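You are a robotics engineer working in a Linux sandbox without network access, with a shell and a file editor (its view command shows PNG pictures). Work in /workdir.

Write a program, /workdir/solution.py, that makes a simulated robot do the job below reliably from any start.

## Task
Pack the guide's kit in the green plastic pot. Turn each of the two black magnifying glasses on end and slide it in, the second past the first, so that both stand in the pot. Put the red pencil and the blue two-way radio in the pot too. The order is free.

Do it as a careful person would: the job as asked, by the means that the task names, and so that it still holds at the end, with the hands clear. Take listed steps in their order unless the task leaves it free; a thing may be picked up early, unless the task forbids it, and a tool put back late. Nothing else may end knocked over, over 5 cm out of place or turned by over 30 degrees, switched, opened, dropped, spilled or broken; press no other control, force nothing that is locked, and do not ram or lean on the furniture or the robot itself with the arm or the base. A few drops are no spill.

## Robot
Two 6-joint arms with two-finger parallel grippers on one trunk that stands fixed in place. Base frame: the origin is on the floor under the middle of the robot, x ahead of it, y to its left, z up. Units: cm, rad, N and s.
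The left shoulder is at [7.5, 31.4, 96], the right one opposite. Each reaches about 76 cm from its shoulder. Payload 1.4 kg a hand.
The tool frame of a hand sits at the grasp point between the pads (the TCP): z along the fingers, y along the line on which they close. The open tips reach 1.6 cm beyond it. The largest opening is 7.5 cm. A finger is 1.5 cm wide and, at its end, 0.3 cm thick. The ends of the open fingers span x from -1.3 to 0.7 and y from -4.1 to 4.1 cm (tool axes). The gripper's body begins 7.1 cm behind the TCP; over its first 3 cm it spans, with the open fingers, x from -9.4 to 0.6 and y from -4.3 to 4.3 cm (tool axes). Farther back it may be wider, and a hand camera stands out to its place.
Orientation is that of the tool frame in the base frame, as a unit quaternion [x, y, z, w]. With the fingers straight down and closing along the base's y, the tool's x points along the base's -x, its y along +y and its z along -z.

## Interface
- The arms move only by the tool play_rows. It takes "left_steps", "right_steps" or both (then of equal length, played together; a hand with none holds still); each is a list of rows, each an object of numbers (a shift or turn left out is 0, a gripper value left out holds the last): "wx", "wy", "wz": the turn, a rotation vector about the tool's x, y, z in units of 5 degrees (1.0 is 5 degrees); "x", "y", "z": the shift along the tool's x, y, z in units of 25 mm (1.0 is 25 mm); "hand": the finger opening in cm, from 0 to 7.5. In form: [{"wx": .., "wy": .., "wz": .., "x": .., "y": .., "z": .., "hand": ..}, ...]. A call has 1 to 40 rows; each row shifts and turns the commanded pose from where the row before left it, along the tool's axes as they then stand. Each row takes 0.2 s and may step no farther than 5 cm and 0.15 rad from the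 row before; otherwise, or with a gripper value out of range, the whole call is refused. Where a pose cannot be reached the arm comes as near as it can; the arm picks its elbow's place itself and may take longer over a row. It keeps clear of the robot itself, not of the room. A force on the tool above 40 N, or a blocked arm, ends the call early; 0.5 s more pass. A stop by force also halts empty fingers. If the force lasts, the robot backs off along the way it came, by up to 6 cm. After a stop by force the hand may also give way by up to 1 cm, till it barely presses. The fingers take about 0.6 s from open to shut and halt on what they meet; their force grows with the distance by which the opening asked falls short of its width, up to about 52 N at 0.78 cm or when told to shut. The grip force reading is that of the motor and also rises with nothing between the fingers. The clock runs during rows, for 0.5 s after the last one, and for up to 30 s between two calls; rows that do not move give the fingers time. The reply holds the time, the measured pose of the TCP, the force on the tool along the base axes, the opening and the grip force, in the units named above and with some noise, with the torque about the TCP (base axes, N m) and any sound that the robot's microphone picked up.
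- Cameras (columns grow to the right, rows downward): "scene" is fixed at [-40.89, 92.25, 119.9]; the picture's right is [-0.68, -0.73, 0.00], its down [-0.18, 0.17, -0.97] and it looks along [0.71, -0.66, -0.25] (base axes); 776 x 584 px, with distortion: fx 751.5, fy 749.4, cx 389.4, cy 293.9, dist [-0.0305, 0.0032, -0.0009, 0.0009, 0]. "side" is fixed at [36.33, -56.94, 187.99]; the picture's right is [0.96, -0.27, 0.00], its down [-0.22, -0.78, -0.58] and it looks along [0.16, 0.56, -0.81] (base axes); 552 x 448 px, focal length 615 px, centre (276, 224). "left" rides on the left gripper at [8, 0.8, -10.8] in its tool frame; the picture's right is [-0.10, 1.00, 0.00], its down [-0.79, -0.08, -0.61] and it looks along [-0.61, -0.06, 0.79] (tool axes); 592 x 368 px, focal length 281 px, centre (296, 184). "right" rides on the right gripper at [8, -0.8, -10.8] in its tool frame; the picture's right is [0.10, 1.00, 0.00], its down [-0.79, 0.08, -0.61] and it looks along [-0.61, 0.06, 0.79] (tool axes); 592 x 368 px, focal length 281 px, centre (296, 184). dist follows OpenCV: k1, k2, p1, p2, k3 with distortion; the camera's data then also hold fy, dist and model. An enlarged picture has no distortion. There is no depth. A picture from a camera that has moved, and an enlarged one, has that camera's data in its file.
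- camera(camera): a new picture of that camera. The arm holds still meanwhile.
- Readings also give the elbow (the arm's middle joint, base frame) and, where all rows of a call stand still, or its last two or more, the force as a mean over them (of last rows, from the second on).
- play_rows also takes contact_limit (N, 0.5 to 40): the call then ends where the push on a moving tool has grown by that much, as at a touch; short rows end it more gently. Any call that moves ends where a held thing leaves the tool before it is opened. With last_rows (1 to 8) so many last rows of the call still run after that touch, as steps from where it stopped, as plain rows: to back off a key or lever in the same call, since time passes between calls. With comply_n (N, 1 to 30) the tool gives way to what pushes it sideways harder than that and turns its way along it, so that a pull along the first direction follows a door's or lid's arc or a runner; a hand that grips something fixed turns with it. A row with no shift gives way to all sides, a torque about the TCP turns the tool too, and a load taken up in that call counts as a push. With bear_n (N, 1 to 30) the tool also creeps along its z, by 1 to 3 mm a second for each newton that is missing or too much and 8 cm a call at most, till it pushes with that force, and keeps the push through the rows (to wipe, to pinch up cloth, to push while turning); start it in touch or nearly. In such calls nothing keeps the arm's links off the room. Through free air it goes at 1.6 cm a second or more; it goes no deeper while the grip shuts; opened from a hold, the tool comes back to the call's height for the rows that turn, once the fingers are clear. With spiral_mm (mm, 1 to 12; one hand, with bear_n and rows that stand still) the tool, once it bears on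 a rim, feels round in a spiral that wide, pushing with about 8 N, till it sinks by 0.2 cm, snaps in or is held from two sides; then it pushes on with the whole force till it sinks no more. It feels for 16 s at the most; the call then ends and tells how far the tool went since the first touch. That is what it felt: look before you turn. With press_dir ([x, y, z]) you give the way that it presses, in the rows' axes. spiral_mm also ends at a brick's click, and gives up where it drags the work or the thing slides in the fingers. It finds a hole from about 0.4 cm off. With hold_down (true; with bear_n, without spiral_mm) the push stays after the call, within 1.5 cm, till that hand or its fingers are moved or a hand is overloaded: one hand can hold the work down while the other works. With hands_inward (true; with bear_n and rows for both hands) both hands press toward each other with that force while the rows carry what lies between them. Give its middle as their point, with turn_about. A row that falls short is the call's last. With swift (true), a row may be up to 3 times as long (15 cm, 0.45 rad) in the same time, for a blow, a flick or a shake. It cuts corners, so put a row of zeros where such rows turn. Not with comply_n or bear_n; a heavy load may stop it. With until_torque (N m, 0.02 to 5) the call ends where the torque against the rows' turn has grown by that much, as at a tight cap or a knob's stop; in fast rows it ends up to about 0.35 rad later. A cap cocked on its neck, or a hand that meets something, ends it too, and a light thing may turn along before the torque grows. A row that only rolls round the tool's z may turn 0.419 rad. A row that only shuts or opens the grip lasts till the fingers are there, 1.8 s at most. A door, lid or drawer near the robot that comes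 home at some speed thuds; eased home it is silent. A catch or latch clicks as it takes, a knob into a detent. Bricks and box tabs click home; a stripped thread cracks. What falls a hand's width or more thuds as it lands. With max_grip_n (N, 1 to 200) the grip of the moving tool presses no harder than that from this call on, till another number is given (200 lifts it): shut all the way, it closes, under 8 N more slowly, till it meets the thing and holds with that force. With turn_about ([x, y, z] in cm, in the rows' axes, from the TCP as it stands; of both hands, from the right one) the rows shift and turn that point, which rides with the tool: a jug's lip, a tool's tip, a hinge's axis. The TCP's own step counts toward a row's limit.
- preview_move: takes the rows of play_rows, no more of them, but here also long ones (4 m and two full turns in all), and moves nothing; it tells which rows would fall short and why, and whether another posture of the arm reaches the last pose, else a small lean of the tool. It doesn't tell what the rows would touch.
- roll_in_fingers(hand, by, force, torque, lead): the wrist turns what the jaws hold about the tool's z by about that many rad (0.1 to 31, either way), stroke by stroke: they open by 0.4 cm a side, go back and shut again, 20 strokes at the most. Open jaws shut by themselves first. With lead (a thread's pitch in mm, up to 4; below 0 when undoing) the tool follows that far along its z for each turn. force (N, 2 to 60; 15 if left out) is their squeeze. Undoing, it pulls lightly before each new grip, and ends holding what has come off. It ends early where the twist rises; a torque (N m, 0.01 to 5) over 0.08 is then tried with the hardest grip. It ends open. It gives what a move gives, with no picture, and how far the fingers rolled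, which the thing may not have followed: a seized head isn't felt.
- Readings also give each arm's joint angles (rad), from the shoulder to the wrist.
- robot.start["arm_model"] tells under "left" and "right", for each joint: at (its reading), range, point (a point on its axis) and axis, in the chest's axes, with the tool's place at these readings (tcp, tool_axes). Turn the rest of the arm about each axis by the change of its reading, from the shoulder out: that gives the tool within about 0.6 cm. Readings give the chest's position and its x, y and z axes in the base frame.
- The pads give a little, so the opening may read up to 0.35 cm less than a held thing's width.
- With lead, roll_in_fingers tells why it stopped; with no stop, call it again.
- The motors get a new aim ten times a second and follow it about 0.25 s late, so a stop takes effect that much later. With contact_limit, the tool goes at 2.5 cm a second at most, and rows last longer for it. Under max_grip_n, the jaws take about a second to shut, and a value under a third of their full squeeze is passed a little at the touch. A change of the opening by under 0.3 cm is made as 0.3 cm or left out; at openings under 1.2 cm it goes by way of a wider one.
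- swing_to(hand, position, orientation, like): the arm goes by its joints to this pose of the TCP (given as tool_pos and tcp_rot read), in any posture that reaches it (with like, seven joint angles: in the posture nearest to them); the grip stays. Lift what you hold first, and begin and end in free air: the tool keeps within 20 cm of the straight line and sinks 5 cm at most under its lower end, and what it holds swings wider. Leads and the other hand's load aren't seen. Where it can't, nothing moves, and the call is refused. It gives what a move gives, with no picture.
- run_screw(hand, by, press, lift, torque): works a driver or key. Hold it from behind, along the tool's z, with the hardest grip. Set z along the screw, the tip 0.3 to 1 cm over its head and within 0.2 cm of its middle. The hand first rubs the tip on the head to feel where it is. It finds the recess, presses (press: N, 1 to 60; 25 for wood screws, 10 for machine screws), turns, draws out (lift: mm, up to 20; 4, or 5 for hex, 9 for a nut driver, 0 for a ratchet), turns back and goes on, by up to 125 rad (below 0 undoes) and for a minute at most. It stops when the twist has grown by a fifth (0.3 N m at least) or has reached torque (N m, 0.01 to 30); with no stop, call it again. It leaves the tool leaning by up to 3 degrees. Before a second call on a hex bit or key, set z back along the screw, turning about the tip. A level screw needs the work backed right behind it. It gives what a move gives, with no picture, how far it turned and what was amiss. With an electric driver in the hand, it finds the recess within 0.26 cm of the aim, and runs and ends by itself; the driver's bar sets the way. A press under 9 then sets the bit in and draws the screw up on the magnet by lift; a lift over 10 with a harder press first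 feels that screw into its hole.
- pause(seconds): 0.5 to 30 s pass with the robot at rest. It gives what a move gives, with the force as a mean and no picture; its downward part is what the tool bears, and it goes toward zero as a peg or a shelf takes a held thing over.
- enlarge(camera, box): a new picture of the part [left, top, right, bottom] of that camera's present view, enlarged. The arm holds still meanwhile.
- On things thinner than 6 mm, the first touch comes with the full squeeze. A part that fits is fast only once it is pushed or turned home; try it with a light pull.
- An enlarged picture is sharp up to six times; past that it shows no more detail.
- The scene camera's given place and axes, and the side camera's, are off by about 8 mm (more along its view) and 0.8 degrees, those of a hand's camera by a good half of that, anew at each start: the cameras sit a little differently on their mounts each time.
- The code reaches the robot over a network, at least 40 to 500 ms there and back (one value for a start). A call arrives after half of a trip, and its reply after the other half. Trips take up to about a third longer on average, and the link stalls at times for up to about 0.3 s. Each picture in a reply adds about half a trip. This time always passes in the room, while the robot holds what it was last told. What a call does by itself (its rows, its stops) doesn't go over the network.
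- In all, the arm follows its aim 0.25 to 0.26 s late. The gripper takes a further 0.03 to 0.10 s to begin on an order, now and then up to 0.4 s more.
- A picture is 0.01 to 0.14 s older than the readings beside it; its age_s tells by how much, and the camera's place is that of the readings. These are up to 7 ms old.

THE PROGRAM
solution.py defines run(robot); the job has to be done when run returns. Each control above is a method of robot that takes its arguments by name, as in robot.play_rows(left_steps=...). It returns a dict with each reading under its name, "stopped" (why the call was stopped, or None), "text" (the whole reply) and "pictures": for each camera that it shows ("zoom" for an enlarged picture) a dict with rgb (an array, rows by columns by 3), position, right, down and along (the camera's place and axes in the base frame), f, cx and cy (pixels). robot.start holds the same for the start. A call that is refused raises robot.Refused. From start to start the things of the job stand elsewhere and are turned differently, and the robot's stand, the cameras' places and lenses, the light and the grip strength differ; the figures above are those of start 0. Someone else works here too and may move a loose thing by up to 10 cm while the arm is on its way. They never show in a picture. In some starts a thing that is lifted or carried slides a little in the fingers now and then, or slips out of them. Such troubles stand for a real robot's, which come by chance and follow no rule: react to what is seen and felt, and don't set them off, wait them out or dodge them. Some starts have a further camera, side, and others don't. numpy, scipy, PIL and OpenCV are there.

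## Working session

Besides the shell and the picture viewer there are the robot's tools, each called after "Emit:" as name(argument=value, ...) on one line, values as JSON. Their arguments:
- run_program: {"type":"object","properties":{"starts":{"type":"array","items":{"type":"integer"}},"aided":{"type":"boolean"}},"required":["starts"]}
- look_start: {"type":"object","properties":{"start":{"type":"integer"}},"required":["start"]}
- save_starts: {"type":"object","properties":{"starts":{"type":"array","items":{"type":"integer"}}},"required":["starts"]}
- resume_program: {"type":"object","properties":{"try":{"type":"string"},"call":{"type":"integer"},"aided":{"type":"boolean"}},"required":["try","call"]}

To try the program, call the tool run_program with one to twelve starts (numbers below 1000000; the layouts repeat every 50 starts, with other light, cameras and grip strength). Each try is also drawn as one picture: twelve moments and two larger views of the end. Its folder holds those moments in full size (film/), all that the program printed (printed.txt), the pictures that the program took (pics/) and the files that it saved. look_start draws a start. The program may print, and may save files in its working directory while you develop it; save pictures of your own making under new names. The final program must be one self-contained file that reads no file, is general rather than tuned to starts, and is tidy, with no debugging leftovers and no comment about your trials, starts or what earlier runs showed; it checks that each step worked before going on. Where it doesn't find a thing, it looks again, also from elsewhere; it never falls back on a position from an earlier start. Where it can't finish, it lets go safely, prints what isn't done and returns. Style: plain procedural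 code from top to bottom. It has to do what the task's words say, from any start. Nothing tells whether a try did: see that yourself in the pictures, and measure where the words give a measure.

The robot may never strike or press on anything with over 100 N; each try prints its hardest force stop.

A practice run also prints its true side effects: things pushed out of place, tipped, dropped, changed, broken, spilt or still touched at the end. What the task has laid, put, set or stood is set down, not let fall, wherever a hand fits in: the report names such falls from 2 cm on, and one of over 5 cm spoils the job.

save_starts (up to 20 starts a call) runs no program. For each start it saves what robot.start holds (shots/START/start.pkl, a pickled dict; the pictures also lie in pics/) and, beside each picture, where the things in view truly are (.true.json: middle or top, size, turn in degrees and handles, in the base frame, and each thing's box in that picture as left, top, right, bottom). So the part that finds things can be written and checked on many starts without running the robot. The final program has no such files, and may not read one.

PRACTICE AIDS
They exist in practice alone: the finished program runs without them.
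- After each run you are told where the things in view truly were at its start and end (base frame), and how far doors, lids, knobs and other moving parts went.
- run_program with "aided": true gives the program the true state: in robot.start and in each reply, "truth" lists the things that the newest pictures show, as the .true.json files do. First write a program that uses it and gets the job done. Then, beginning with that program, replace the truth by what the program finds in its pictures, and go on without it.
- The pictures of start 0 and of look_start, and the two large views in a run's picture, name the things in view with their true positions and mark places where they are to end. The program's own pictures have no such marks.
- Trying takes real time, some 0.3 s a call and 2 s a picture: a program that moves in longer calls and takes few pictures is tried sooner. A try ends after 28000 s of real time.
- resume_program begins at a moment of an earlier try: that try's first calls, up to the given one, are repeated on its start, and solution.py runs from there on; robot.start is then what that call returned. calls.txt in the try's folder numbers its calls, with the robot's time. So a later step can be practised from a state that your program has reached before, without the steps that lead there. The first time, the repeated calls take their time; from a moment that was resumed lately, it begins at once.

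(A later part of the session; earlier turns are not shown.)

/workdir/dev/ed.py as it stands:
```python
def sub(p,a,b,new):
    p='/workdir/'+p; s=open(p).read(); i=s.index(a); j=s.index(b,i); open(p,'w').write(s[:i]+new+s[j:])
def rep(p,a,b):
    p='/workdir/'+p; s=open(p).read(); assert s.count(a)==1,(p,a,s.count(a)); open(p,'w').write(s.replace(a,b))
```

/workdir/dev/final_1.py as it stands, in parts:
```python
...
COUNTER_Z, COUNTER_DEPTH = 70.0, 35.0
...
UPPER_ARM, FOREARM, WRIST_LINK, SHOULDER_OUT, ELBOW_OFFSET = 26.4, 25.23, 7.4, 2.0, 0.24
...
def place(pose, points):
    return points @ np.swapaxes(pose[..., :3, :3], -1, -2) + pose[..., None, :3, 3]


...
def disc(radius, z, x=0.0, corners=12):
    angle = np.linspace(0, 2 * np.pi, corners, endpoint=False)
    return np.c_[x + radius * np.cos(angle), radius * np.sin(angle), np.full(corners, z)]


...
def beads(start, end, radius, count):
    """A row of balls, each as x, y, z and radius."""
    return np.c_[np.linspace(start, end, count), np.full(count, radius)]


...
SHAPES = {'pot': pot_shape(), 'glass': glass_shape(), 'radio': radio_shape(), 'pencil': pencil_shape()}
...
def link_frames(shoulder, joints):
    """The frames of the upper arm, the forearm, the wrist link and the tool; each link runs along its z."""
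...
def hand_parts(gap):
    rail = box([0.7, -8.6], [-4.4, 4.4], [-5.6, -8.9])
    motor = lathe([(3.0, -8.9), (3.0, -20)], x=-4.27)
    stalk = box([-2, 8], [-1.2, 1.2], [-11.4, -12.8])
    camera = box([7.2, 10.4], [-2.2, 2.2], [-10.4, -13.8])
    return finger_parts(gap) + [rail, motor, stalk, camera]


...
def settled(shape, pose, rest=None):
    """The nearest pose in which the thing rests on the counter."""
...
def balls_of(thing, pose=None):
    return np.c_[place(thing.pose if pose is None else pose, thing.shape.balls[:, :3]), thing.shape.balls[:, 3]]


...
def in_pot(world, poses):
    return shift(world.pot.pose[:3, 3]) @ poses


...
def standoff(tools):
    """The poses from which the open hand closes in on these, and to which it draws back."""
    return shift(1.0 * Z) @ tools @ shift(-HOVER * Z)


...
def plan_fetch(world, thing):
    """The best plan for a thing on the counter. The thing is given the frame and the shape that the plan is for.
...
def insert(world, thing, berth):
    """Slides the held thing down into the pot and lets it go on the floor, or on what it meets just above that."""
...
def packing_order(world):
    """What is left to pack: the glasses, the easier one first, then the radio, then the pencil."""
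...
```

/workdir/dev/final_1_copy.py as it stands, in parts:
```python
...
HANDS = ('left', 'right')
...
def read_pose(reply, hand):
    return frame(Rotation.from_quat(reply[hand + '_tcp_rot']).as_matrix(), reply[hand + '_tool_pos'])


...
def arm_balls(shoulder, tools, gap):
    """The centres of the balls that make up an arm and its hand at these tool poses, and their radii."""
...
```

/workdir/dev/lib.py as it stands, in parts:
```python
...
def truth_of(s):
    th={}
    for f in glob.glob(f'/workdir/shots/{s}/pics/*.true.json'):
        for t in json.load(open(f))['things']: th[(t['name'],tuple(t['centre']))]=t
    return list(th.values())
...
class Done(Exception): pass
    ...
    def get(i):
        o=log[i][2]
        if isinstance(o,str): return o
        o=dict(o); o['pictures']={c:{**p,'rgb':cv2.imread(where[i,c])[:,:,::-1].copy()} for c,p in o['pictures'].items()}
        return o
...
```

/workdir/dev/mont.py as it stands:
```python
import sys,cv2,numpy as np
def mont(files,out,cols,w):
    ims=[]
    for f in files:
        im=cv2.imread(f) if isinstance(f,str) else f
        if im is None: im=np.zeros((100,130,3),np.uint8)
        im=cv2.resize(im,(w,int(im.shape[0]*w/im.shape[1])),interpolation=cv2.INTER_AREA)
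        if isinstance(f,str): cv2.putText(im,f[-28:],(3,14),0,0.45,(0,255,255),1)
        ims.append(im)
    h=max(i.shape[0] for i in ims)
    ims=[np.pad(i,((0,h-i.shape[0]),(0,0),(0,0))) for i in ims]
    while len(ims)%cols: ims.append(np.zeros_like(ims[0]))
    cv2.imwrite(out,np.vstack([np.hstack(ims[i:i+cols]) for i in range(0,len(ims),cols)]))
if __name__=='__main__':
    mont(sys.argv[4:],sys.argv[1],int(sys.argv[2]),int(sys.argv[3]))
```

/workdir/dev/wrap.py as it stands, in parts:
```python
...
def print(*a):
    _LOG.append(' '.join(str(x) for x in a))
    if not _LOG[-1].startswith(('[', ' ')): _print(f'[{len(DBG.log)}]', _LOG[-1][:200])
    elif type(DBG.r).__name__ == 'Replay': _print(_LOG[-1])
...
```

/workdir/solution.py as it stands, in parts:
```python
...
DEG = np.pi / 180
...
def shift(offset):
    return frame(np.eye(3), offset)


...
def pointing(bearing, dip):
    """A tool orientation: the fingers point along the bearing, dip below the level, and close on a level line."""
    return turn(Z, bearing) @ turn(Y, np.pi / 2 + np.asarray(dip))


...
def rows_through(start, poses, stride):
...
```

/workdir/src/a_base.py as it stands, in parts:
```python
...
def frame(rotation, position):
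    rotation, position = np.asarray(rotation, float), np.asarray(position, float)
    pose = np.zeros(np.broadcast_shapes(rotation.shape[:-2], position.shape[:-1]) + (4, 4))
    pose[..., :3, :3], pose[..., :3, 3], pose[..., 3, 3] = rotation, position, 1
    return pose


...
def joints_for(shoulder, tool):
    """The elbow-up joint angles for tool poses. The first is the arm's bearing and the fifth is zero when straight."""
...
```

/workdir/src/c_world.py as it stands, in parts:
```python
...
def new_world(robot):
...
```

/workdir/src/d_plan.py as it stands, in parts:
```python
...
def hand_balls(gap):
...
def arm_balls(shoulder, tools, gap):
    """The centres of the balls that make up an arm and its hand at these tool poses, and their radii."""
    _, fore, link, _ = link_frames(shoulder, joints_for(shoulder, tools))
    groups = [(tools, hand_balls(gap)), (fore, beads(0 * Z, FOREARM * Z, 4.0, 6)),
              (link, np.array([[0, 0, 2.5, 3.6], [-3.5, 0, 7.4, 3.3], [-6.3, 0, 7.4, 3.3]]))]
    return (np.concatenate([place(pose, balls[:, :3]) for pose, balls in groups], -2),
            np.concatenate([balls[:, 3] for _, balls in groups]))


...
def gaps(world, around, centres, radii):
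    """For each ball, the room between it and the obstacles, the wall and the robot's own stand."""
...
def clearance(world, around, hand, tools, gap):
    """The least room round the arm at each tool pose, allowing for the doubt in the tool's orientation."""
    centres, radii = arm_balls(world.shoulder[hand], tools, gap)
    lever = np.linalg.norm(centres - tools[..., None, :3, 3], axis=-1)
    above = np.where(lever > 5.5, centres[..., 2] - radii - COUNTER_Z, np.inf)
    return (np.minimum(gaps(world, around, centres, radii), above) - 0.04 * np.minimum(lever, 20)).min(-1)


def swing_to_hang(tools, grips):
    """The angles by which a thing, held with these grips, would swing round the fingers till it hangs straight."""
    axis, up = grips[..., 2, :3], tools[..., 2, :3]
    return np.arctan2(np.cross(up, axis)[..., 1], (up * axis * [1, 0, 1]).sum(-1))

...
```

```bash
cd /workdir && grep -n "def new_world" -A32 src/c_world.py; cat > dev/t33.py <<'E'
exec(open('/workdir/dev/lib.py').read())
st=pickle.load(open('shots/33/start.pkl','rb')); w=new_world(SimpleNamespace(start=st))
print(w.shoulder)
print(st['arm_model']['left'])
tool=frame(Rotation.from_quat([-0.085, 0.973, -0.141, 0.162]).as_matrix(),[61.75, 28.83, 73.58])
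sh=w.shoulder['left']
c,r=arm_balls(sh,tool[None],3.2)
print(joints_for(sh,tool[None]))
o=np.argsort(-(c[0,:,0]+r))
for i in o[:5]: print(i,len(r),c[0,i],r[i],c[0,i,0]+r[i])
for d in sorted(glob.glob('runs/0*_start33')+glob.glob('runs/0*_start*33')+glob.glob('runs/0*_start*83')):
    try:
        s,room=pickle.load(open(d+'/states.pkl','rb')); print(d,room.wall,room.front)
    except Exception as e: print(d,'-')
E
python3 dev/t33.py; sed -n 226,240p src/a_base.py
```

```text
30:def new_world(robot):
31-    start = robot.start
32-    world = SimpleNamespace(robot=robot, now=start, shoulder={}, aim={}, error={}, mount={}, fixed={}, room=None,
33-                            failures={hand: [] for hand in HANDS})
34-    for hand in HANDS:
35-        points = np.array(start['arm_model'][hand]['point']) + start['chest position']
36-        world.shoulder[hand] = np.array([points[0, 0], points[0, 1], points[1, 2]])
37-        world.aim[hand] = read_pose(start, hand)
38-        world.error[hand] = np.eye(4)
39-        world.mount[hand] = inverse(world.aim[hand]) @ picture_pose(start['pictures'][hand])
40-    for name, picture in start['pictures'].items():
41-        if name not in HANDS:
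42-            world.fixed[name] = SimpleNamespace(picture=picture, pose=picture_pose(picture), spread=spread_of(0.6, 0.7))
43-    names = {'pot': 'pot', 'first glass': 'glass', 'second glass': 'glass', 'pencil': 'pencil', 'radio': 'radio'}
44-    world.things = [SimpleNamespace(name=name, kind=kind, shape=SHAPES[kind], pose=None, state='counter', hand=None,
45-                                    sightings=[], tried=[], done=False) for name, kind in names.items()]
46-    world.pot = world.things[0]
47-    return world
48-
49-
50-def robot_parts(world, hand):
51-    links = link_frames(world.shoulder[hand], joints_for(world.shoulder[hand], read_pose(world.now, hand)))
52-    clouds = [place(link, part) for link, parts in zip(links, link_parts()) for part in parts]
53-    return clouds, [place(tool_pose(world, hand), part) for part in hand_parts(opening(world, hand))]
54-
55-
56-def view_from(world, name, picture):
57-    if name in HANDS:
58-        view = make_view(picture, name, body_at(tool_pose(world, name), spread_of(2.5, 0.5)), world.mount[name])
59-        view.read = read_pose(world.now, name)
60-        view.body.expected = view.read @ part_of(world.error[name], 0.6, 0.5)
61-    else:
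62-        view = make_view(picture, name, body_at(world.fixed[name].pose, world.fixed[name].spread), np.eye(4))
{'left': array([ 5.99, 30.  , 96.  ]), 'right': array([  5.99, -30.  ,  96.  ])}
{'at': [-0.59708, 0.07819, 0.0, 1.62769, 1.42977, 1.58266, -0.59516], 'range': [[-2.58309, 3.01942], [-1.53589, 2.05949], [0.0, 0.0], [0.03491, 3.05433], [-1.53589, 1.53589], [0.03491, 3.10669], [-2.05949, 2.05949]], 'point': [[6.0, 30.0, -4.09], [7.66, 31.12, 0.0], [7.66, 31.12, 0.0], [9.36, 32.28, 26.32], [30.1, 46.38, 28.97], [33.41, 48.63, 21.59], [30.13, 46.46, 18.04]], 'axis': [[0.0, 0.0, -1.0], [-0.5622, 0.827, 0.0], [0.0, 0.0, 0.0], [-0.5622, 0.827, 0.0], [-0.5622, 0.827, 0.0], [0.827, 0.5622, 0.0061], [0.0017, -0.0133, 0.9999]], 'slides': [False, False, False, False, False, False, False], 'tcp': [25.71, 46.62, 4.95], 'tool_axes': [[-1.0, -0.0018, 0.0016], [-0.0018, 0.9999, 0.0133], [-0.0017, 0.0133, -0.9999]]}
[[ 0.07  1.29  0.78  0.73 -0.27 -0.15]]
91 92 [66.01 34.26 92.04] 3.3 69.31153945056539
74 92 [67.74 29.32 82.52] 1.1 68.84461202564997
12 92 [66.28 29.62 83.21] 1.9 68.18127462930428
82 92 [67.04 34.9  80.73] 1.1 68.13828442553037
15 92 [65.96 32.18 82.39] 1.9 67.85803996484279
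runs/018_start33 70.8 36.0
runs/018_start33 70.8 36.0
runs/024_start1833 -
runs/025_start1833 -


def link_parts():
    """Convex parts of the upper arm, the forearm and the wrist link in their frames."""
    return ([lathe([(4.5, -4), (4.5, 30)])], [lathe([(4.6, -4), (3.4, 28)], x=-0.5)],
            [lathe([(3.6, -3), (3.6, 5)]), box([-9, 0], [-3.1, 3.1], [4.2, 10.6])])
```

```bash
cd /workdir && cat > dev/t34.py <<'E'
from lib import *
rows=[]
for d in sorted(glob.glob('/workdir/runs/01[3478]_*')+glob.glob('/workdir/runs/02[23]_*')):
    try:
        log=pickle.load(open(d+'/calls.pkl','rb')); states,room=pickle.load(open(d+'/states.pkl','rb'))
    except Exception: continue
    w=pickle.loads(states[0][2]); s=int(d.split('start')[1])%50
    tr=truth_of(s); potx=[t['centre'][0] for t in tr if 'pot' in t['name']]
    best={'link':(-9,0),'hand':(-9,0)}; leant=[]
    for i,(n,k,o) in enumerate(log):
        if n!='play_rows' or isinstance(o,str): continue
        if 'leant' in o['text']: leant.append(i)
        for h in HANDS:
            c,r=arm_balls(w.shoulder[h],read_pose(o,h)[None],o[h+'_grip_width'])
            x=c[0,:,0]+r
            best['link']=max(best['link'],(x[-9:].max(),i)); best['hand']=max(best['hand'],(x[:-9].max(),i))
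    back=5*round((room.front+34)/5)
    print(d.split('/')[-1],'wall %.1f front %.0f back %d'%(room.wall,room.front,back),'pot',round(potx[0]+6.5-back,1) if potx else None,'link %.1f @%d hand %.1f @%d'%(best['link'][0]-back,best['link'][1],best['hand'][0]-back,best['hand'][1]),leant)
E
cd dev && python3 t34.py
```

```text
013_start0 wall 76.8 front 42 back 75 pot -1.6 link -10.8 @116 hand -1.9 @192 []
013_start1 wall 66.8 front 32 back 65 pot -2.6 link 0.9 @188 hand -1.6 @140 []
013_start12 wall 70.8 front 36 back 70 pot -0.4 link -5.8 @82 hand 0.4 @152 []
013_start15 wall 71.8 front 37 back 70 pot -5.0 link -2.3 @122 hand -3.9 @122 [70, 75, 76, 77]
013_start16 wall 76.8 front 42 back 75 pot -0.2 link -12.4 @37 hand -1.9 @82 []
013_start17 wall 75.8 front 41 back 75 pot -1.7 link -10.9 @575 hand -5.4 @68 []
013_start25 wall 71.8 front 37 back 70 pot -4.9 link -6.1 @292 hand -1.8 @130 []
013_start27 wall 66.8 front 32 back 65 pot -19.6 link 1.5 @270 hand -0.1 @167 []
013_start30 wall 71.8 front 37 back 70 pot -4.1 link -4.8 @180 hand 2.4 @176 []
013_start39 wall 71.8 front 37 back 70 pot -4.4 link -3.8 @264 hand 1.2 @194 []
013_start44 wall 76.8 front 42 back 75 pot -5.4 link -9.4 @155 hand -1.4 @152 []
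013_start47 wall 70.8 front 36 back 70 pot 0.8 link -6.5 @219 hand -1.4 @173 []
014_start10 wall 77.8 front 43 back 75 pot -3.0 link -10.3 @79 hand -5.2 @62 []
014_start11 wall 76.8 front 42 back 75 pot -4.2 link -8.7 @117 hand -2.2 @114 []
014_start15 wall 71.8 front 37 back 70 pot -5.0 link -4.8 @82 hand -5.9 @171 []
014_start17 wall 75.8 front 41 back 75 pot -1.7 link -10.9 @215 hand -5.2 @59 []
014_start2 wall 66.8 front 32 back 65 pot -0.7 link -0.7 @210 hand -1.8 @133 []
014_start3 wall 71.8 front 37 back 70 pot -0.6 link -3.9 @200 hand -2.4 @51 []
014_start4 wall 66.8 front 32 back 65 pot -0.6 link -7.5 @111 hand -2.0 @81 []
014_start47 wall 70.8 front 36 back 70 pot 0.8 link -3.9 @179 hand -1.0 @137 []
014_start5 wall 71.8 front 37 back 70 pot -3.3 link -5.4 @146 hand -0.3 @143 []
014_start6 wall 70.8 front 36 back 70 pot -2.2 link -4.6 @399 hand -1.1 @196 []
014_start7 wall 70.8 front 36 back 70 pot -3.7 link -11.5 @204 hand -0.0 @176 []
014_start9 wall 70.8 front 36 back 70 pot -4.3 link -5.1 @76 hand -1.7 @72 []
017_start13 wall 66.8 front 32 back 65 pot -0.6 link -2.8 @70 hand -1.5 @69 []
017_start18 wall 76.8 front 42 back 75 pot -6.0 link -11.0 @93 hand -8.7 @46 []
017_start19 wall 71.8 front 37 back 70 pot -1.3 link -2.0 @61 hand -3.3 @179 []
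017_start20 wall 77.8 front 43 back 75 pot -3.6 link -10.8 @76 hand -5.5 @55 []
017_start21 wall 71.8 front 37 back 70 pot -1.2 link -6.4 @198 hand -1.6 @55 []
017_start22 wall 65.8 front 31 back 65 pot -1.3 link -1.9 @98 hand -1.6 @94 []
017_start23 wall 71.8 front 37 back 70 pot -0.2 link -10.7 @93 hand -1.4 @93 []
017_start24 wall 75.8 front 41 back 75 pot 1.2 link -8.0 @228 hand -0.3 @56 []
017_start26 wall 71.8 front 37 back 70 pot -4.3 link -3.0 @70 hand -1.9 @67 []
017_start28 wall 71.8 front 37 back 70 pot 0.8 link -5.8 @223 hand -1.9 @66 []
017_start29 wall 75.8 front 41 back 75 pot -3.2 link -5.5 @96 hand -5.2 @68 []
017_start32 wall 71.8 front 37 back 70 pot -6.4 link -6.0 @185 hand -0.9 @149 []
018_start33 wall 70.8 front 36 back 70 pot 1.2 link -2.7 @65 hand -0.8 @48 []
018_start34 wall 71.8 front 37 back 70 pot 1.9 link -5.3 @112 hand -0.2 @41 []
018_start35 wall 71.8 front 37 back 70 pot -1.9 link -12.8 @191 hand -3.7 @45 []
018_start36 wall 66.8 front 32 back 65 pot -1.0 link 1.1 @171 hand -1.7 @171 []
018_start37 wall 77.8 front 43 back 75 pot -2.3 link -6.2 @78 hand 0.3 @183 []
018_start38 wall 67.8 front 33 back 65 pot -4.1 link -1.8 @108 hand 1.3 @103 []
018_start40 wall 65.8 front 31 back 65 pot -5.9 link -3.3 @78 hand -5.9 @81 []
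018_start41 wall 71.8 front 37 back 70 pot -3.9 link -6.1 @36 hand -3.0 @158 []
018_start42 wall 71.8 front 37 back 70 pot -1.3 link -1.2 @67 hand -1.8 @64 []
018_start43 wall 71.8 front 37 back 70 pot -5.5 link -17.0 @17 hand -10.9 @29 []
018_start45 wall 71.8 front 37 back 70 pot 0.9 link -2.8 @235 hand 1.6 @290 []
018_start46 wall 71.8 front 37 back 70 pot -1.1 link -8.3 @163 hand -3.2 @50 []
022_start101 wall 65.2 front 31 back 65 pot -2.6 link -1.0 @203 hand -1.7 @151 []
022_start108 wall 71.2 front 37 back 70 pot 0.6 link -1.3 @99 hand -0.9 @99 []
022_start112 wall 71.2 front 37 back 70 pot -0.4 link -5.5 @70 hand 0.5 @146 []
022_start116 wall 75.2 front 41 back 75 pot -0.2 link -9.7 @25 hand -2.9 @77 []
022_start125 wall 71.2 front 37 back 70 pot -4.9 link -7.9 @117 hand -2.0 @114 []
022_start127 wall 67.2 front 33 back 65 pot -19.6 link -0.4 @76 hand 0.5 @167 []
022_start130 wall 70.2 front 36 back 70 pot -4.1 link -10.9 @19 hand -6.5 @56 []
022_start139 wall 71.2 front 37 back 70 pot -4.4 link -2.9 @102 hand 1.1 @181 []
022_start143 wall 71.2 front 37 back 70 pot -5.5 link -5.1 @218 hand -4.5 @173 []
022_start145 wall 71.2 front 37 back 70 pot 0.9 link -5.7 @289 hand -1.2 @61 []
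022_start148 wall 71.2 front 37 back 70 pot -4.4 link -3.6 @69 hand -5.1 @117 []
022_start149 wall 65.2 front 31 back 65 pot -10.4 link -3.1 @178 hand -2.8 @168 []
023_start200 wall 76.8 front 42 back 75 pot -1.6 link -12.2 @100 hand -3.8 @208 []
023_start203 wall 71.8 front 37 back 70 pot -0.6 link -5.1 @190 hand -2.5 @53 []
023_start209 wall 71.8 front 37 back 70 pot -4.3 link -5.0 @94 hand -1.3 @88 []
023_start214 wall 70.8 front 36 back 70 pot -8.9 link -3.4 @71 hand -0.9 @149 []
023_start220 wall 76.8 front 42 back 75 pot -3.6 link -10.7 @80 hand -5.5 @55 []
023_start230 wall 71.8 front 37 back 70 pot -4.1 link -7.3 @138 hand 2.6 @132 []
023_start231 wall 71.8 front 37 back 70 pot -13.9 link -3.4 @90 hand -2.6 @66 []
023_start234 wall 72.8 front 37 back 70 pot 1.9 link -6.7 @95 hand 0.8 @47 []
023_start237 wall 76.8 front 42 back 75 pot -2.3 link -7.1 @85 hand 0.9 @166 []
023_start239 wall 71.8 front 37 back 70 pot -4.4 link -2.8 @96 hand 0.9 @173 []
023_start244 wall 76.8 front 42 back 75 pot -5.4 link -8.8 @266 hand -1.5 @153 []
023_start247 wall 71.8 front 37 back 70 pot 0.8 link -6.5 @200 hand -0.7 @143 []
```

```bash
cd /workdir && cat dev/build.py; cat dev/main_survey.py; cat dev/main_noside.py; python3 - <<'E'
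import json,glob
names={}
for f in glob.glob('/workdir/shots/*/pics/*.true.json'):
    j=json.load(open(f))
    for k in j:
        if k not in('things','time_s'): names.setdefault('KEY '+k,str(j[k])[:300])
    for t in j['things']: names.setdefault(t['name'],str(t)[:300])
for k,v in names.items(): print(k,v)
E
```

```text
import sys,glob,re
s=''.join(open(f).read() for f in sorted(glob.glob('/workdir/src/*.py')))
if len(sys.argv)>1:
    s=re.sub(r'(?m)^(\s*)#D ',r'\1',s)
    for f in sys.argv[2:]: s+='\n'+open(f).read()
    s+=open('/workdir/dev/wrap.py').read()
else:
    s=re.sub(r'(?m)^\s*#D .*\n','',s).rstrip()+'\n'
compile(s,'solution.py','exec')
open('/workdir/solution.py','w').write(s); print(len(s.splitlines()),'lines')

def run(robot):
    world = new_world(robot)
    survey(world)
    dev_state(world, ('advance', 'radio'))
    print('WALL', world.room.wall, [t.name for t in world.things if t.pose is None])
    if TOUCH:
        around = obstacles(world)
        for y in (-32, -26, -38, -20):
            goal = shift([world.room.wall - 5, y, 96]) @ pointing(0, 15 * DEG)
            if np.isfinite(risk(world, around, 'right', goal[None, None], 1.0))[0]: break
        set_grip(world, 'right', 0)
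        travel(world, 'right', goal)
        look(world)
        play(world, 'right', [{'z': 0.0}] * 25, bear_n=3, press_dir=read_pose(world.now, 'right')[0, :3].tolist())
        tip = place(tool_pose(world, 'right'), np.vstack(finger_parts(0)))[:, 0].max()
        print('TIP', round(tip, 1), 'wall', world.room.wall, world.now['right_ft_force'])
TOUCH = True

_new_world = new_world
def new_world(robot):
    world = _new_world(robot)
    if int(robot.start['pictures']['scene']['rgb'].sum()) % 2:
        world.fixed.pop('side', None); print('no side camera')
    return world
magnifying glass {'name': 'magnifying glass', 'centre': [52.0, 32.4, 70.6], 'size': [18.3, 8.6, 1.2], 'yaw': -145.0, 'tilt': 0, 'foot_top_z': [70.0, 71.2], 'box': [185, 337, 277, 410]}
plastic plant pot {'name': 'plastic plant pot', 'centre': [62.9, 12.5, 76.0], 'size': [13.0, 13.0, 12.0], 'yaw': 80.0, 'tilt': 0, 'foot_top_z': [70.0, 82.0], 'box': [133, 222, 205, 305]}
coloured pencil {'name': 'coloured pencil', 'centre': [49.4, -3.9, 70.4], 'size': [1.0, 14.0, 0.8], 'yaw': -95.0, 'tilt': 0, 'foot_top_z': [70.0, 70.8], 'box': [204, 223, 273, 228]}
two-way radio {'name': 'two-way radio', 'centre': [55.0, -21.0, 79.2], 'size': [5.8, 3.4, 18.5], 'yaw': -13.0, 'tilt': 0, 'foot_top_z': [70.0, 88.5], 'box': [201, 117, 229, 185]}
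computer mouse {'name': 'computer mouse', 'centre': [45.2, 59.2, 71.9], 'size': [6.3, 11.2, 3.8], 'yaw': -60.0, 'tilt': 0, 'foot_top_z': [70.0, 73.8]}
award certificate stand {'name': 'award certificate stand', 'centre': [61.0, 59.2, 92.0], 'size': [30.0, 11.0, 44.1], 'yaw': -88.0, 'tilt': 0, 'foot_top_z': [70.0, 114.1], 'box': [40, 250, 210, 448]}
```

```bash
cd /workdir && grep -r "TIP\|WALL" runs/*/printed.txt | cut -c1-150; python3 - <<'E'
import json,glob
out={}
for s in range(50):
    for f in glob.glob(f'/workdir/shots/{s}/pics/*.true.json'):
        for t in json.load(open(f))['things']:
            if 'award' in t['name']: out[s]=t['centre'][:2]
print(out)
E
```

```text
runs/012_start12/printed.txt:[13] WALL 70.5 []
runs/012_start12/printed.txt:[20] TIP 72.9 wall 70.5 [-14.0, 0.8, 1.6]
runs/012_start15/printed.txt:[13] WALL 71.5 []
runs/012_start15/printed.txt:[20] TIP 72.2 wall 71.5 [-13.0, -0.2, 3.7]
runs/012_start16/printed.txt:[13] WALL 76.5 []
runs/012_start16/printed.txt:[20] TIP 78.0 wall 76.5 [-18.3, 1.0, 1.8]
runs/012_start17/printed.txt:[13] WALL 75.5 []
runs/012_start17/printed.txt:[20] TIP 78.4 wall 75.5 [-13.7, -0.3, -0.2]
runs/012_start30/printed.txt:[13] WALL 71.5 []
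runs/012_start30/printed.txt:[20] TIP 74.0 wall 71.5 [-9.8, -0.2, 2.0]
runs/012_start39/printed.txt:[13] WALL 71.5 []
runs/012_start39/printed.txt:[20] TIP 72.7 wall 71.5 [-11.3, 0.0, 2.1]
runs/012_start44/printed.txt:[13] WALL 76.5 []
runs/012_start44/printed.txt:[20] TIP 78.7 wall 76.5 [-7.6, -0.4, 1.7]
runs/012_start47/printed.txt:[13] WALL 70.5 []
runs/012_start47/printed.txt:[20] TIP 71.9 wall 70.5 [-12.0, 0.0, 3.4]
{1: [56.0, 44.9], 2: [56.0, 47.6], 3: [61.0, 59.2], 5: [61.0, 53.5], 6: [61.0, 50.5], 8: [61.0, 64.3], 9: [61.0, 62.4], 11: [66.0, 47.6], 12: [61.0, 45.2], 13: [56.0, 50.3], 15: [61.0, 57.9], 16: [66.0, 44.7], 17: [61.2, 53.0], 18: [66.0, 58.3], 19: [61.0, 63.4], 21: [61.0, 59.7], 22: [56.0, 56.0], 23: [61.0, 60.9], 24: [61.7, 48.0], 26: [61.0, 47.9], 27: [52.5, 43.0], 29: [66.0, 54.0], 32: [61.0, 54.5], 33: [61.0, 57.3], 34: [61.0, 44.8], 38: [56.0, 40.2], 39: [61.0, 52.7], 42: [61.0, 63.3], 43: [61.0, 44.9], 45: [61.0, 53.8], 48: [54.7, 48.0], 49: [50.8, 48.0]}
```

```bash
cd /workdir && cat > dev/main_probe.py <<'E'

def run(robot):
    now = robot.pause(seconds=0.5)
    start = read_pose(now, 'right')
    goals = [shift([45, -20, 104]) @ pointing(45 * DEG, 50 * DEG), shift([62, -2, 98]) @ pointing(80 * DEG, 35 * DEG)]
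    rows = rows_through(start, goals, 3.0)
    print(robot.play_rows(right_steps=rows)['text'])
    robot.camera(camera='right')
    robot.enlarge(camera='right', box=[150, 0, 450, 250])
    robot.camera(camera='scene')
    robot.enlarge(camera='scene', box=[280, 100, 560, 400])
    robot.enlarge(camera='side', box=[100, 260, 260, 400])
E
python3 - <<'E'
import glob,re
s=open('/workdir/dev/final_1.py').read()+open('/workdir/dev/main_probe.py').read()
open('/workdir/solution.py','w').write(s)
E
```

```text
(no output)
```

Emit:
resume_program(try="024_start1833", call=74)

```text
start 1833: the program ran to its end; ended at 103 s after 7 calls; force stops 0; side effects: none; picture: runs/026_start1833/film.png
truly, at the start (base frame, cm): magnifying glass middle [55.3, 27.3, 70.6], turned 5.0 degrees; plastic plant pot middle [64.7, -1.0, 76.0], turned 157.0 degrees; magnifying glass middle [43.5, 10.3, 70.6], turned -90.0 degrees; coloured pencil middle [52.8, -13.9, 70.4], turned 8.0 degrees; two-way radio middle [59.8, -18.3, 79.2], turned -111.0 degrees; computer mouse middle [45.2, 57.3, 71.9], turned -60.0 degrees; award certificate stand middle [61.0, 57.3, 92.0], turned -88.0 degrees
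truly, at the end (base frame, cm): magnifying glass middle [55.3, 27.3, 70.6], turned 5.0 degrees; plastic plant pot middle [64.8, -1.0, 76.0], turned 157.0 degrees; magnifying glass middle [67.5, -3.4, 78.8], turned -45.0 degrees; coloured pencil middle [52.8, -13.9, 70.4], turned 8.0 degrees; two-way radio middle [59.8, -18.3, 79.2], turned -111.0 degrees; award certificate stand middle [61.0, 57.3, 92.0], turned -88.0 degrees; computer mouse middle [45.2, 57.3, 71.9], turned -60.0 degrees
clock: 102.8
left_tool_pos: [61.73, 28.83, 73.58]
left_tcp_rot: [-0.085, 0.973, -0.141, 0.161]
left_ft_force: [2.4, 0.6, -0.3]
left_torque: [0.0, 0.04, 0.02]
left_grip_width: 3.21
left_finger_force: 0.0
left_joint angles: [-0.072, 1.3, 0.0, 0.757, 0.747, 1.297, 0.148]
left_elbow: [33.39, 32.0, 103.08]
right_tool_pos: [59.34, -4.96, 100.41]
right_tcp_rot: [-0.538, 0.714, 0.261, 0.364]
right_ft_force: [-0.4, -1.0, 1.0]
right_torque: [-0.05, -0.01, -0.05]
right_grip_width: 7.5
right_finger_force: 0.1
right_joint angles: [0.288, 1.065, 0.0, 0.295, 1.141, 0.843, -0.752]
right_elbow: [30.1, -22.9, 108.82]
right hand out of reach, approached as far as the arm can: row 17 (row 17: the arm can't take that pose from this posture; short by 1.4 cm and 0.035 rad)
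right joints allow a turn about the tool's z of: [0.0, 0.0]
the left forearm leant on something, up to 7 N
chest position: [-0.01, -0.0, 96.0]
chest axes: [[1.0, 0.0, 0.0001], [0.0, 1.0, 0.0], [-0.0001, 0.0, 1.0]]
stops so far: 1
```

```bash
cd /workdir && cp dev/final_1.py solution.py && python3 - <<'E'
from PIL import Image
import glob
fs=sorted(glob.glob('runs/026_start1833/pics/*.png'))[-5:]
print(fs)
W=Image.new('RGB',(1800,1000))
for i,n in enumerate(fs):
    im=Image.open(n).convert('RGB'); s=min(600/im.width,500/im.height); im=im.resize((int(im.width*s),int(im.height*s))); W.paste(im,((i%3)*600,(i//3)*500))
W.save('dev/m1.png')
E
```

```text
['runs/026_start1833/pics/092_right.png', 'runs/026_start1833/pics/093_zoom.png', 'runs/026_start1833/pics/094_scene.png', 'runs/026_start1833/pics/095_zoom.png', 'runs/026_start1833/pics/096_zoom.png']
```

View /workdir/dev/m1.png

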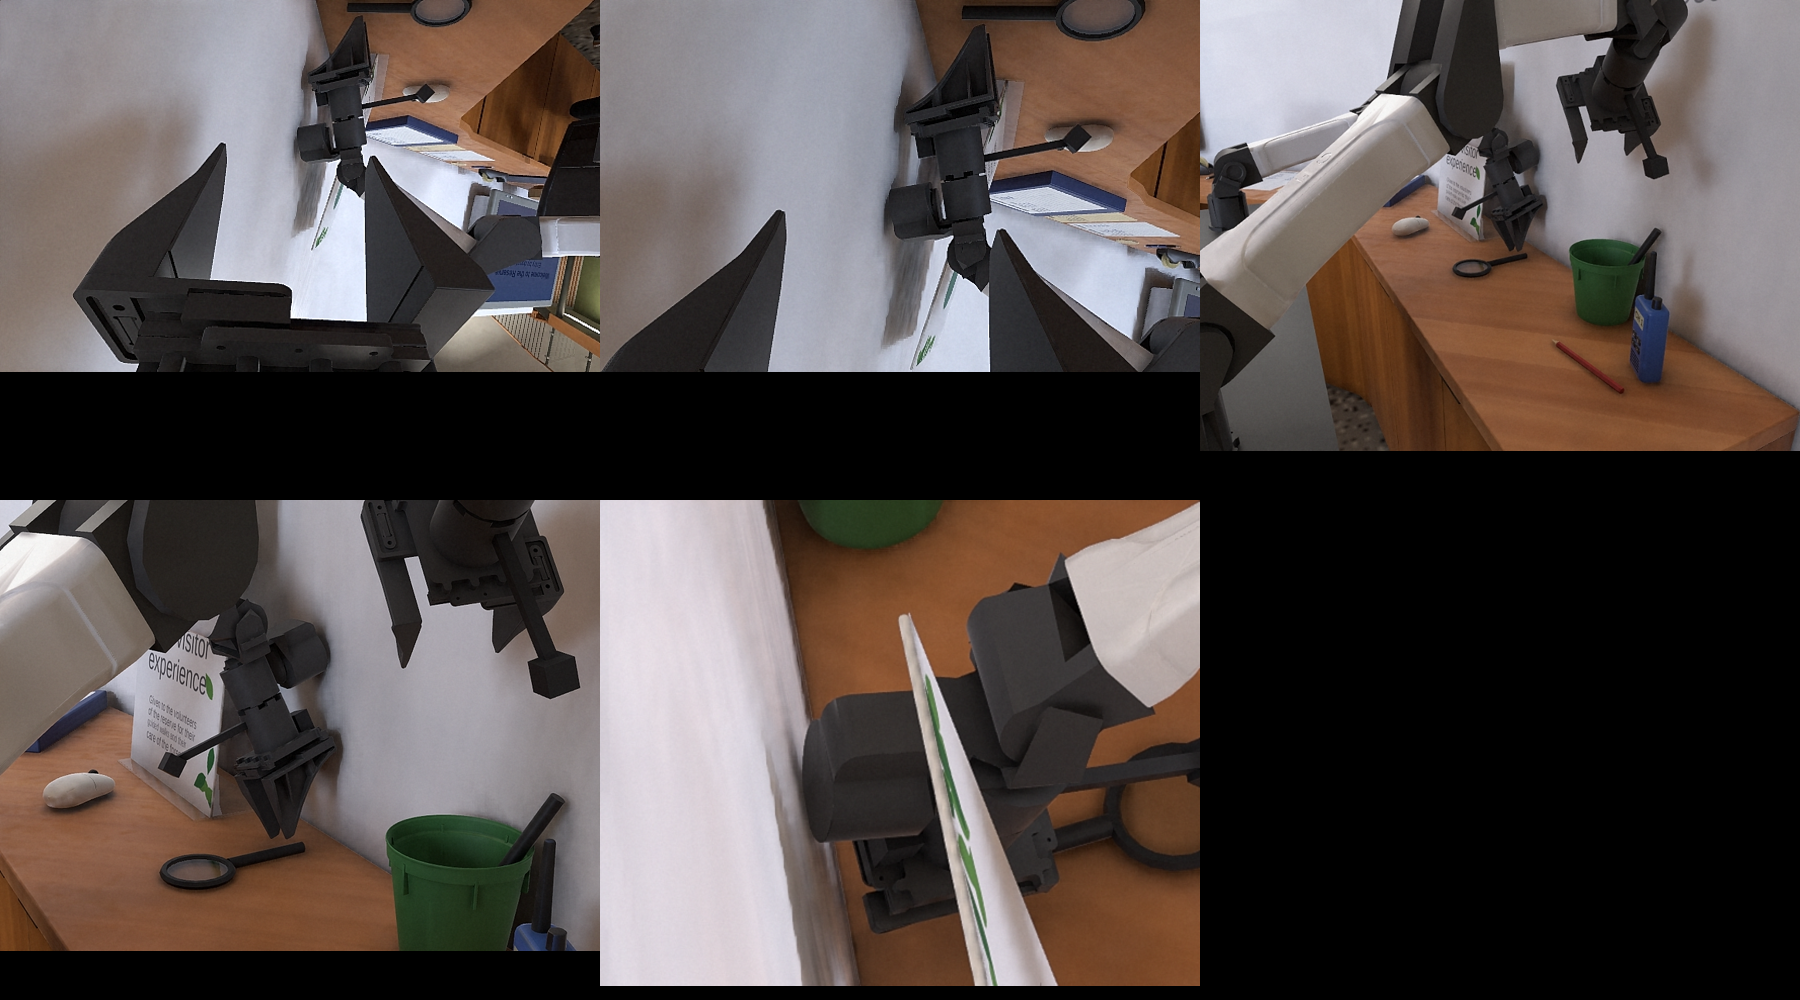

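```bash
cd /workdir && cat runs/026_start1833/pics/095_zoom.json; cat runs/026_start1833/pics/096_zoom.json;  cat runs/026_start1833/pics/093_zoom.json; cat > dev/t35.py <<'E'
from lib import *
tool=frame(Rotation.from_quat([-0.085, 0.973, -0.141, 0.162]).as_matrix(),[61.73, 28.83, 73.58]); sh=np.array([5.99,30,96])
c,r=arm_balls(sh,tool[None],3.2)
ims=[]
for n in ('093','095','096'):
    j=json.load(open(f'/workdir/runs/026_start1833/pics/{n}_zoom.json')); im=cv2.imread(f'/workdir/runs/026_start1833/pics/{n}_zoom.png')
    j=j.get('camera',j) if isinstance(j.get('camera'),dict) else j
    R=np.array([j['right'],j['down'],j['along']]); p=np.array(j['position'])
    for q,rr in zip(c[0],r):
        v=R@(q-p); u=v[:2]/v[2]*j['f']+[j['cx'],j['cy']]
        if rr>1.5: cv2.circle(im,tuple(np.round(u).astype(int)),int(rr/v[2]*j['f']),(0,255,255),1)
    ims.append(cv2.resize(im,None,fx=620/im.shape[0],fy=620/im.shape[0]))
cv2.imwrite('/workdir/dev/m1.png',np.hstack(ims))
E
cd dev && python3 t35.py
```

```text
{"position": [15.64, -63.91, 113.69], "right": [0.9102, -0.4141, 0.0], "down": [-0.131, -0.2879, -0.9487], "along": [0.3928, 0.8635, -0.3163], "f": 1225.2, "cx": 328.7, "cy": 377.1, "age_s": 0.04}{"position": [63.57, 92.08, 180.15], "right": [-0.9726, 0.2325, 0.0], "down": [0.1718, 0.7188, -0.6737], "along": [-0.1567, -0.6552, -0.739], "f": 1969.4, "cx": 583.2, "cy": -115.2, "age_s": 0.035}{"position": [56.36, -18.03, 100.33], "right": [-0.9692, 0.2266, -0.097], "down": [-0.0977, 0.0079, 0.9951], "along": [0.2263, 0.9739, 0.0144], "f": 413.2, "cx": 290.1, "cy": 270.8, "age_s": 0.024}
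```

View /workdir/dev/m1.png

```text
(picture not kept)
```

```bash
cd /workdir && cp -r src src_v2 && cat > dev/t36.py <<'E'
import sys
from lib import *
import lib
VAR=sys.argv[1]
if VAR=='old':
    exec(open('/workdir/src_v2/d_plan.py').read(),lib.__dict__)
def housing_gap(w,hand,tools):
    tools=np.asarray(tools).reshape(-1,4,4)
    _,fore,link,_=link_frames(w.shoulder[hand],joints_for(w.shoulder[hand],tools))
    cyl=np.vstack([disc(3.2,0,corners=16)[:,[2,1,0]]+[x,0,7.4] for x in(-9.8,-3)])
    h=np.vstack(hand_parts(3.2))
    return w.room.wall-place(link,cyl)[...,0].max(), w.room.wall-place(tools,h)[...,0].max()
runs={}
for d in sorted(glob.glob('/workdir/runs/01[478]_*')+glob.glob('/workdir/runs/02[23]_*')): runs[int(d.split('start')[1])%50]=d
for s in map(int,sys.argv[2:]):
    if s not in runs: continue
    d=runs[s]; states,room=pickle.load(open(d+'/states.pkl','rb'))
    b=[x for x in states if x[1][0]=='advance'][0][2]; w=pickle.loads(b); w.room=room; w.failures={h:[] for h in HANDS}
    for t in w.things: t.shape=SHAPES[t.kind]; t.tried=[]
    if any(t.pose is None for t in w.things): print(s,'missing'); continue
    room.wall=max([room.front+34.8]+[(balls_of(t)@[1,0,0,1]).max()+0.5 for t in w.things])
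    o=''; gap=[9,9]; tot=0
    for t in lib.packing_order(w):
        for k in range(4):
            p=lib.plan_fetch(w,t)
            if not np.isfinite(p.cost): o+=' NONE'; break
            if k==0: tot+=p.cost
            o+=f" {p.hand[0]}{'T' if p.berth is None else 'D'}{p.cost:.1f}"
            g=settled(t.shape,t.pose,t.rest)@p.grip; tools=[g,standoff(g)]
            if p.berth is None: tools+=[p.spot@p.grip,standoff(p.spot@p.grip)]
            else: e=in_pot(w,p.berth)@p.grip; tools+=[*e,standoff(e[-1])]
            gap=np.minimum(gap,housing_gap(w,p.hand,tools))
            if p.berth is None: t.pose=p.spot; continue
            t.pose=in_pot(w,p.berth[-1]); t.state='packed'
            break
        o+=' |'
    print('%2d wall %.1f gap %4.1f %4.1f tot %4.1f'%(s,room.wall,*gap,tot),o,flush=True)
E
python3 - <<'E'
import sys; sys.path.insert(0,'/workdir/dev')
from ed import *
rep('src/d_plan.py',"""    groups = [(tools, hand_balls(gap)), (fore, beads(0 * Z, FOREARM * Z, 4.0, 6)),
              (link, np.array([[0, 0, 2.5, 3.6], [-3.5, 0, 7.4, 3.3], [-6.3, 0, 7.4, 3.3]]))]
""","""    motor_end = np.c_[disc(2.3, -8.9, corners=6)[:, ::-1] + WRIST_LINK * Z, np.full(6, 1.2)]
    wrist = np.vstack([[0, 0, 2.5, 3.6], beads([-3.5, 0, WRIST_LINK], [-6.5, 0, WRIST_LINK], 3.3, 2), motor_end])
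    groups = [(tools, hand_balls(gap)), (fore, beads(0 * Z, FOREARM * Z, 4.0, 6)), (link, wrist)]
""")
rep('src/d_plan.py',"""    \"\"\"The least room round the arm at each tool pose, allowing for the doubt in the tool's orientation.\"\"\"
    centres, radii = arm_balls(world.shoulder[hand], tools, gap)
    lever = np.linalg.norm(centres - tools[..., None, :3, 3], axis=-1)
    above = np.where(lever > 5.5, centres[..., 2] - radii - COUNTER_Z, np.inf)
    return (np.minimum(gaps(world, around, centres, radii), above) - 0.04 * np.minimum(lever, 20)).min(-1)
""","""    \"\"\"The least room round the arm at each tool pose, allowing for the doubt in the tool's orientation.

    The wall is given twice that allowance, since the wrist would lean on it unfelt.
    \"\"\"
    centres, radii = arm_balls(world.shoulder[hand], tools, gap)
    lever = np.linalg.norm(centres - tools[..., None, :3, 3], axis=-1)
    doubt = 0.04 * np.minimum(lever, 20)
    above = np.where(lever > 5.5, centres[..., 2] - radii - COUNTER_Z, np.inf)
    before_wall = world.room.wall - centres[..., 0] - radii - doubt
    return (np.minimum(gaps(world, around, centres, radii), np.minimum(above, before_wall)) - doubt).min(-1)
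""")
E
nproc; cd dev; export OMP_NUM_THREADS=1 OPENBLAS_NUM_THREADS=1; (python3 t36.py old $(seq 0 49) > t36_old.txt 2>&1 &) ; timeout 560 python3 t36.py new $(seq 0 49) > t36_new.txt 2>&1; wc -l t36_old.txt t36_new.txt; tail -3 t36_new.txt
```

```text
2
  10 t36_old.txt
  50 t36_new.txt
  60 total
47 wall 71.8 gap  8.5  2.9 tot  8.8  rD1.4 | rD4.3 | rD1.2 | rD1.9 |
48 wall 71.8 gap  3.9  7.4 tot  6.1  lD1.1 | lD2.6 | rD1.1 | rD1.3 |
49 wall 65.8 gap  5.0  3.5 tot  8.2  lD1.2 | lT4.6 lD1.7 | rD1.1 | rD1.4 |
```

```bash
cd /workdir/dev; cat t36_old.txt | tail -8; cat t36_new.txt
```

```text
    for t in lib.packing_order(w):
             ~~~~~~~~~~~~~~~~~^^^
  File "<string>", line 1737, in packing_order
  File "<string>", line 1734, in rank
  File "<string>", line 1234, in plan_fetch
  File "<string>", line 1204, in onward_plan
  File "<string>", line 1135, in berths_for
TypeError: obstacles() takes from 1 to 2 positional arguments but 3 were given
 0 wall 76.8 gap  9.0  3.5 tot  9.7  lD1.1 | lT4.6 lD1.7 | lD2.3 | lD1.7 |
 1 wall 65.8 gap  3.6  3.5 tot  6.0  lD1.1 | lD2.1 | rD1.1 | rD1.7 |
 2 wall 66.8 gap  3.5  4.3 tot  6.4  rD1.1 | lD1.8 | rD1.1 | rD2.4 |
 3 wall 71.8 gap  5.5  3.9 tot 10.5  lD1.1 | lT4.5 lD1.7 | lD1.2 | rD3.8 |
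 4 wall 66.8 gap  7.9  4.1 tot  5.7  lD1.1 | lD1.9 | lD1.1 | rD1.6 |
 5 wall 71.8 gap  7.4  3.4 tot  9.0  lD1.2 | lT4.8 lD1.7 | rD1.1 | rD1.9 |
 6 wall 70.8 gap  7.2  3.0 tot  8.5  lD1.1 | lT4.5 lD1.7 | rD1.1 | rD1.8 |
 7 wall 70.8 gap  8.7  2.9 tot  9.2  lD1.1 | lT4.6 lD1.7 | rD1.2 | rD2.2 |
 8 wall 71.8 gap  5.0  3.1 tot 12.0  lT3.9 lD1.1 | lT4.7 lD1.7 | lD1.2 | rD2.2 |
 9 wall 71.8 gap  4.9  2.9 tot  9.4  lD1.1 | lT5.2 lD2.0 | lD1.2 | lD2.0 |
10 wall 77.8 gap  9.0  7.4 tot  8.5  lD1.1 | lT4.6 lD1.7 | rD1.4 | rD1.4 |
11 wall 76.8 gap  9.0  4.2 tot  7.2  lD1.5 | lD3.2 | rD1.1 | rD1.4 |
12 wall 71.8 gap  5.9  1.3 tot 10.4  rD1.5 | lT5.0 lD2.1 | rD1.8 | rD2.1 |
13 wall 66.8 gap  6.2  3.9 tot  9.4  rD1.1 | lD2.8 | rD1.1 | lT4.4 lD1.4 |
14 wall 70.8 gap  3.8  2.3 tot  8.6  lD1.1 | lT4.9 lD1.7 | rD1.3 | rD1.4 |
15 wall 71.8 gap  5.1  7.3 tot  8.4  lD1.1 | lT4.8 lD1.7 | rD1.2 | rD1.4 |
16 wall 75.8 gap  9.0  4.2 tot 12.9  rD4.0 | rT6.1 rD2.7 | rD1.2 | rD1.5 |
17 wall 75.8 gap  9.0  4.3 tot  7.0  lD1.1 | lD1.8 | lD1.2 | rD2.9 |
18 wall 76.8 gap  9.0  9.0 tot  8.3  lD1.2 | lT4.6 lD1.7 | lD1.1 | rD1.5 |
19 wall 71.8 gap  3.6  4.4 tot  7.1  lD1.1 | lD2.9 | lD1.3 | lD1.9 |
20 wall 76.8 gap  9.0  6.8 tot  9.1  lD1.1 | lT4.5 lD1.7 | rD1.2 | lD2.2 |
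21 wall 71.8 gap  7.6  4.4 tot 11.1  lD1.2 | lT4.6 lD1.7 | lD1.1 | rT4.2 rD1.4 |
22 wall 65.8 gap  4.9  3.5 tot  9.5  rD1.7 | lT4.8 lD1.8 | lD1.1 | rD1.8 |
23 wall 71.8 gap  8.8  3.3 tot  6.8  lD1.1 | lD1.7 | lD1.2 | lD2.8 |
24 wall 76.7 gap  9.0  2.6 tot  7.5  lD1.9 | lD2.4 | rD1.2 | rD2.0 |
25 wall 71.8 gap  7.1  4.9 tot  5.9  rD1.1 | lD1.9 | rD1.1 | rD1.8 |
26 wall 71.8 gap  3.9  3.4 tot  8.8  lD1.4 | lT4.9 lD1.7 | rD1.1 | rD1.4 |
27 wall 67.8 gap  3.9  2.2 tot  8.9  lD1.1 | lT4.6 lD1.7 | rD1.4 | rD1.8 |
28 wall 71.8 gap  9.0  3.0 tot  5.7  lD1.1 | lD1.7 | lD1.1 | lD1.8 |
29 wall 75.8 gap  5.9  5.4 tot  6.7  lD1.7 | lD2.4 | rD1.1 | rD1.5 |
30 wall 71.8 gap  9.0  0.8 tot  6.6  lD1.1 | lD2.0 | rD2.1 | rD1.4 |
31 wall 71.8 gap  3.1  2.2 tot 10.7  lD1.1 | lT6.4 rD2.6 | rD1.2 | rD1.9 |
32 wall 71.8 gap  7.9  3.2 tot  8.9  lD1.2 | lT4.5 lD1.7 | rD1.2 | rD2.0 |
33 wall 71.8 gap  3.5  2.3 tot  8.2  lD1.1 | lT4.6 lD1.7 | rD1.2 | rD1.4 |
34 wall 72.8 gap  8.1  2.3 tot  7.0  rD1.1 | rD2.6 | rD1.1 | lD2.2 |
35 wall 71.8 gap  7.5  5.4 tot  5.2  lD1.1 | lD1.7 | lD1.1 | rD1.3 |
36 wall 66.8 gap  2.5  4.5 tot  7.4  lD1.1 | lD2.5 | rD1.1 | rD2.7 |
37 wall 76.8 gap  7.4  2.8 tot 12.8  lD1.1 | lT5.5 lD1.7 | rD1.8 | rT4.4 rD1.5 |
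38 wall 67.8 gap  8.1  3.3 tot  9.4  rD1.2 | lD2.6 | rD1.1 | rT4.5 lD1.4 |
39 wall 71.8 gap  4.0  0.9 tot 11.3  lD1.1 | lT4.9 lD1.8 | rD4.0 | rD1.3 |
40 wall 65.8 gap  4.8  7.8 tot  9.9  lD1.1 | lT4.5 lD1.7 | rD1.1 | lD3.1 |
41 wall 71.8 gap  9.0  5.4 tot  9.4  rD2.4 | lT4.6 lD1.7 | rD1.1 | lD1.4 |
42 wall 71.8 gap  2.7  3.5 tot  9.3  lD1.1 | lD4.0 | rD1.2 | lD2.9 |
43 wall 71.8 gap  6.9  6.2 tot 11.8  rD1.3 | lT4.8 lD1.9 | rD1.1 | rT4.5 lD1.4 |
44 wall 76.8 gap  9.0  4.1 tot 10.2  lD1.4 | lD3.4 | rD1.2 | rT4.2 rD1.4 |
45 wall 71.8 gap  6.6  2.7 tot  9.7  lD1.1 | lD2.8 | rD1.3 | rT4.5 lD1.4 |
46 wall 71.8 gap  7.1  4.6 tot  8.2  lD1.1 | lT4.6 lD1.7 | lD1.1 | lD1.5 |
47 wall 71.8 gap  8.5  2.9 tot  8.8  rD1.4 | rD4.3 | rD1.2 | rD1.9 |
48 wall 71.8 gap  3.9  7.4 tot  6.1  lD1.1 | lD2.6 | rD1.1 | rD1.3 |
49 wall 65.8 gap  5.0  3.5 tot  8.2  lD1.2 | lT4.6 lD1.7 | rD1.1 | rD1.4 |
```

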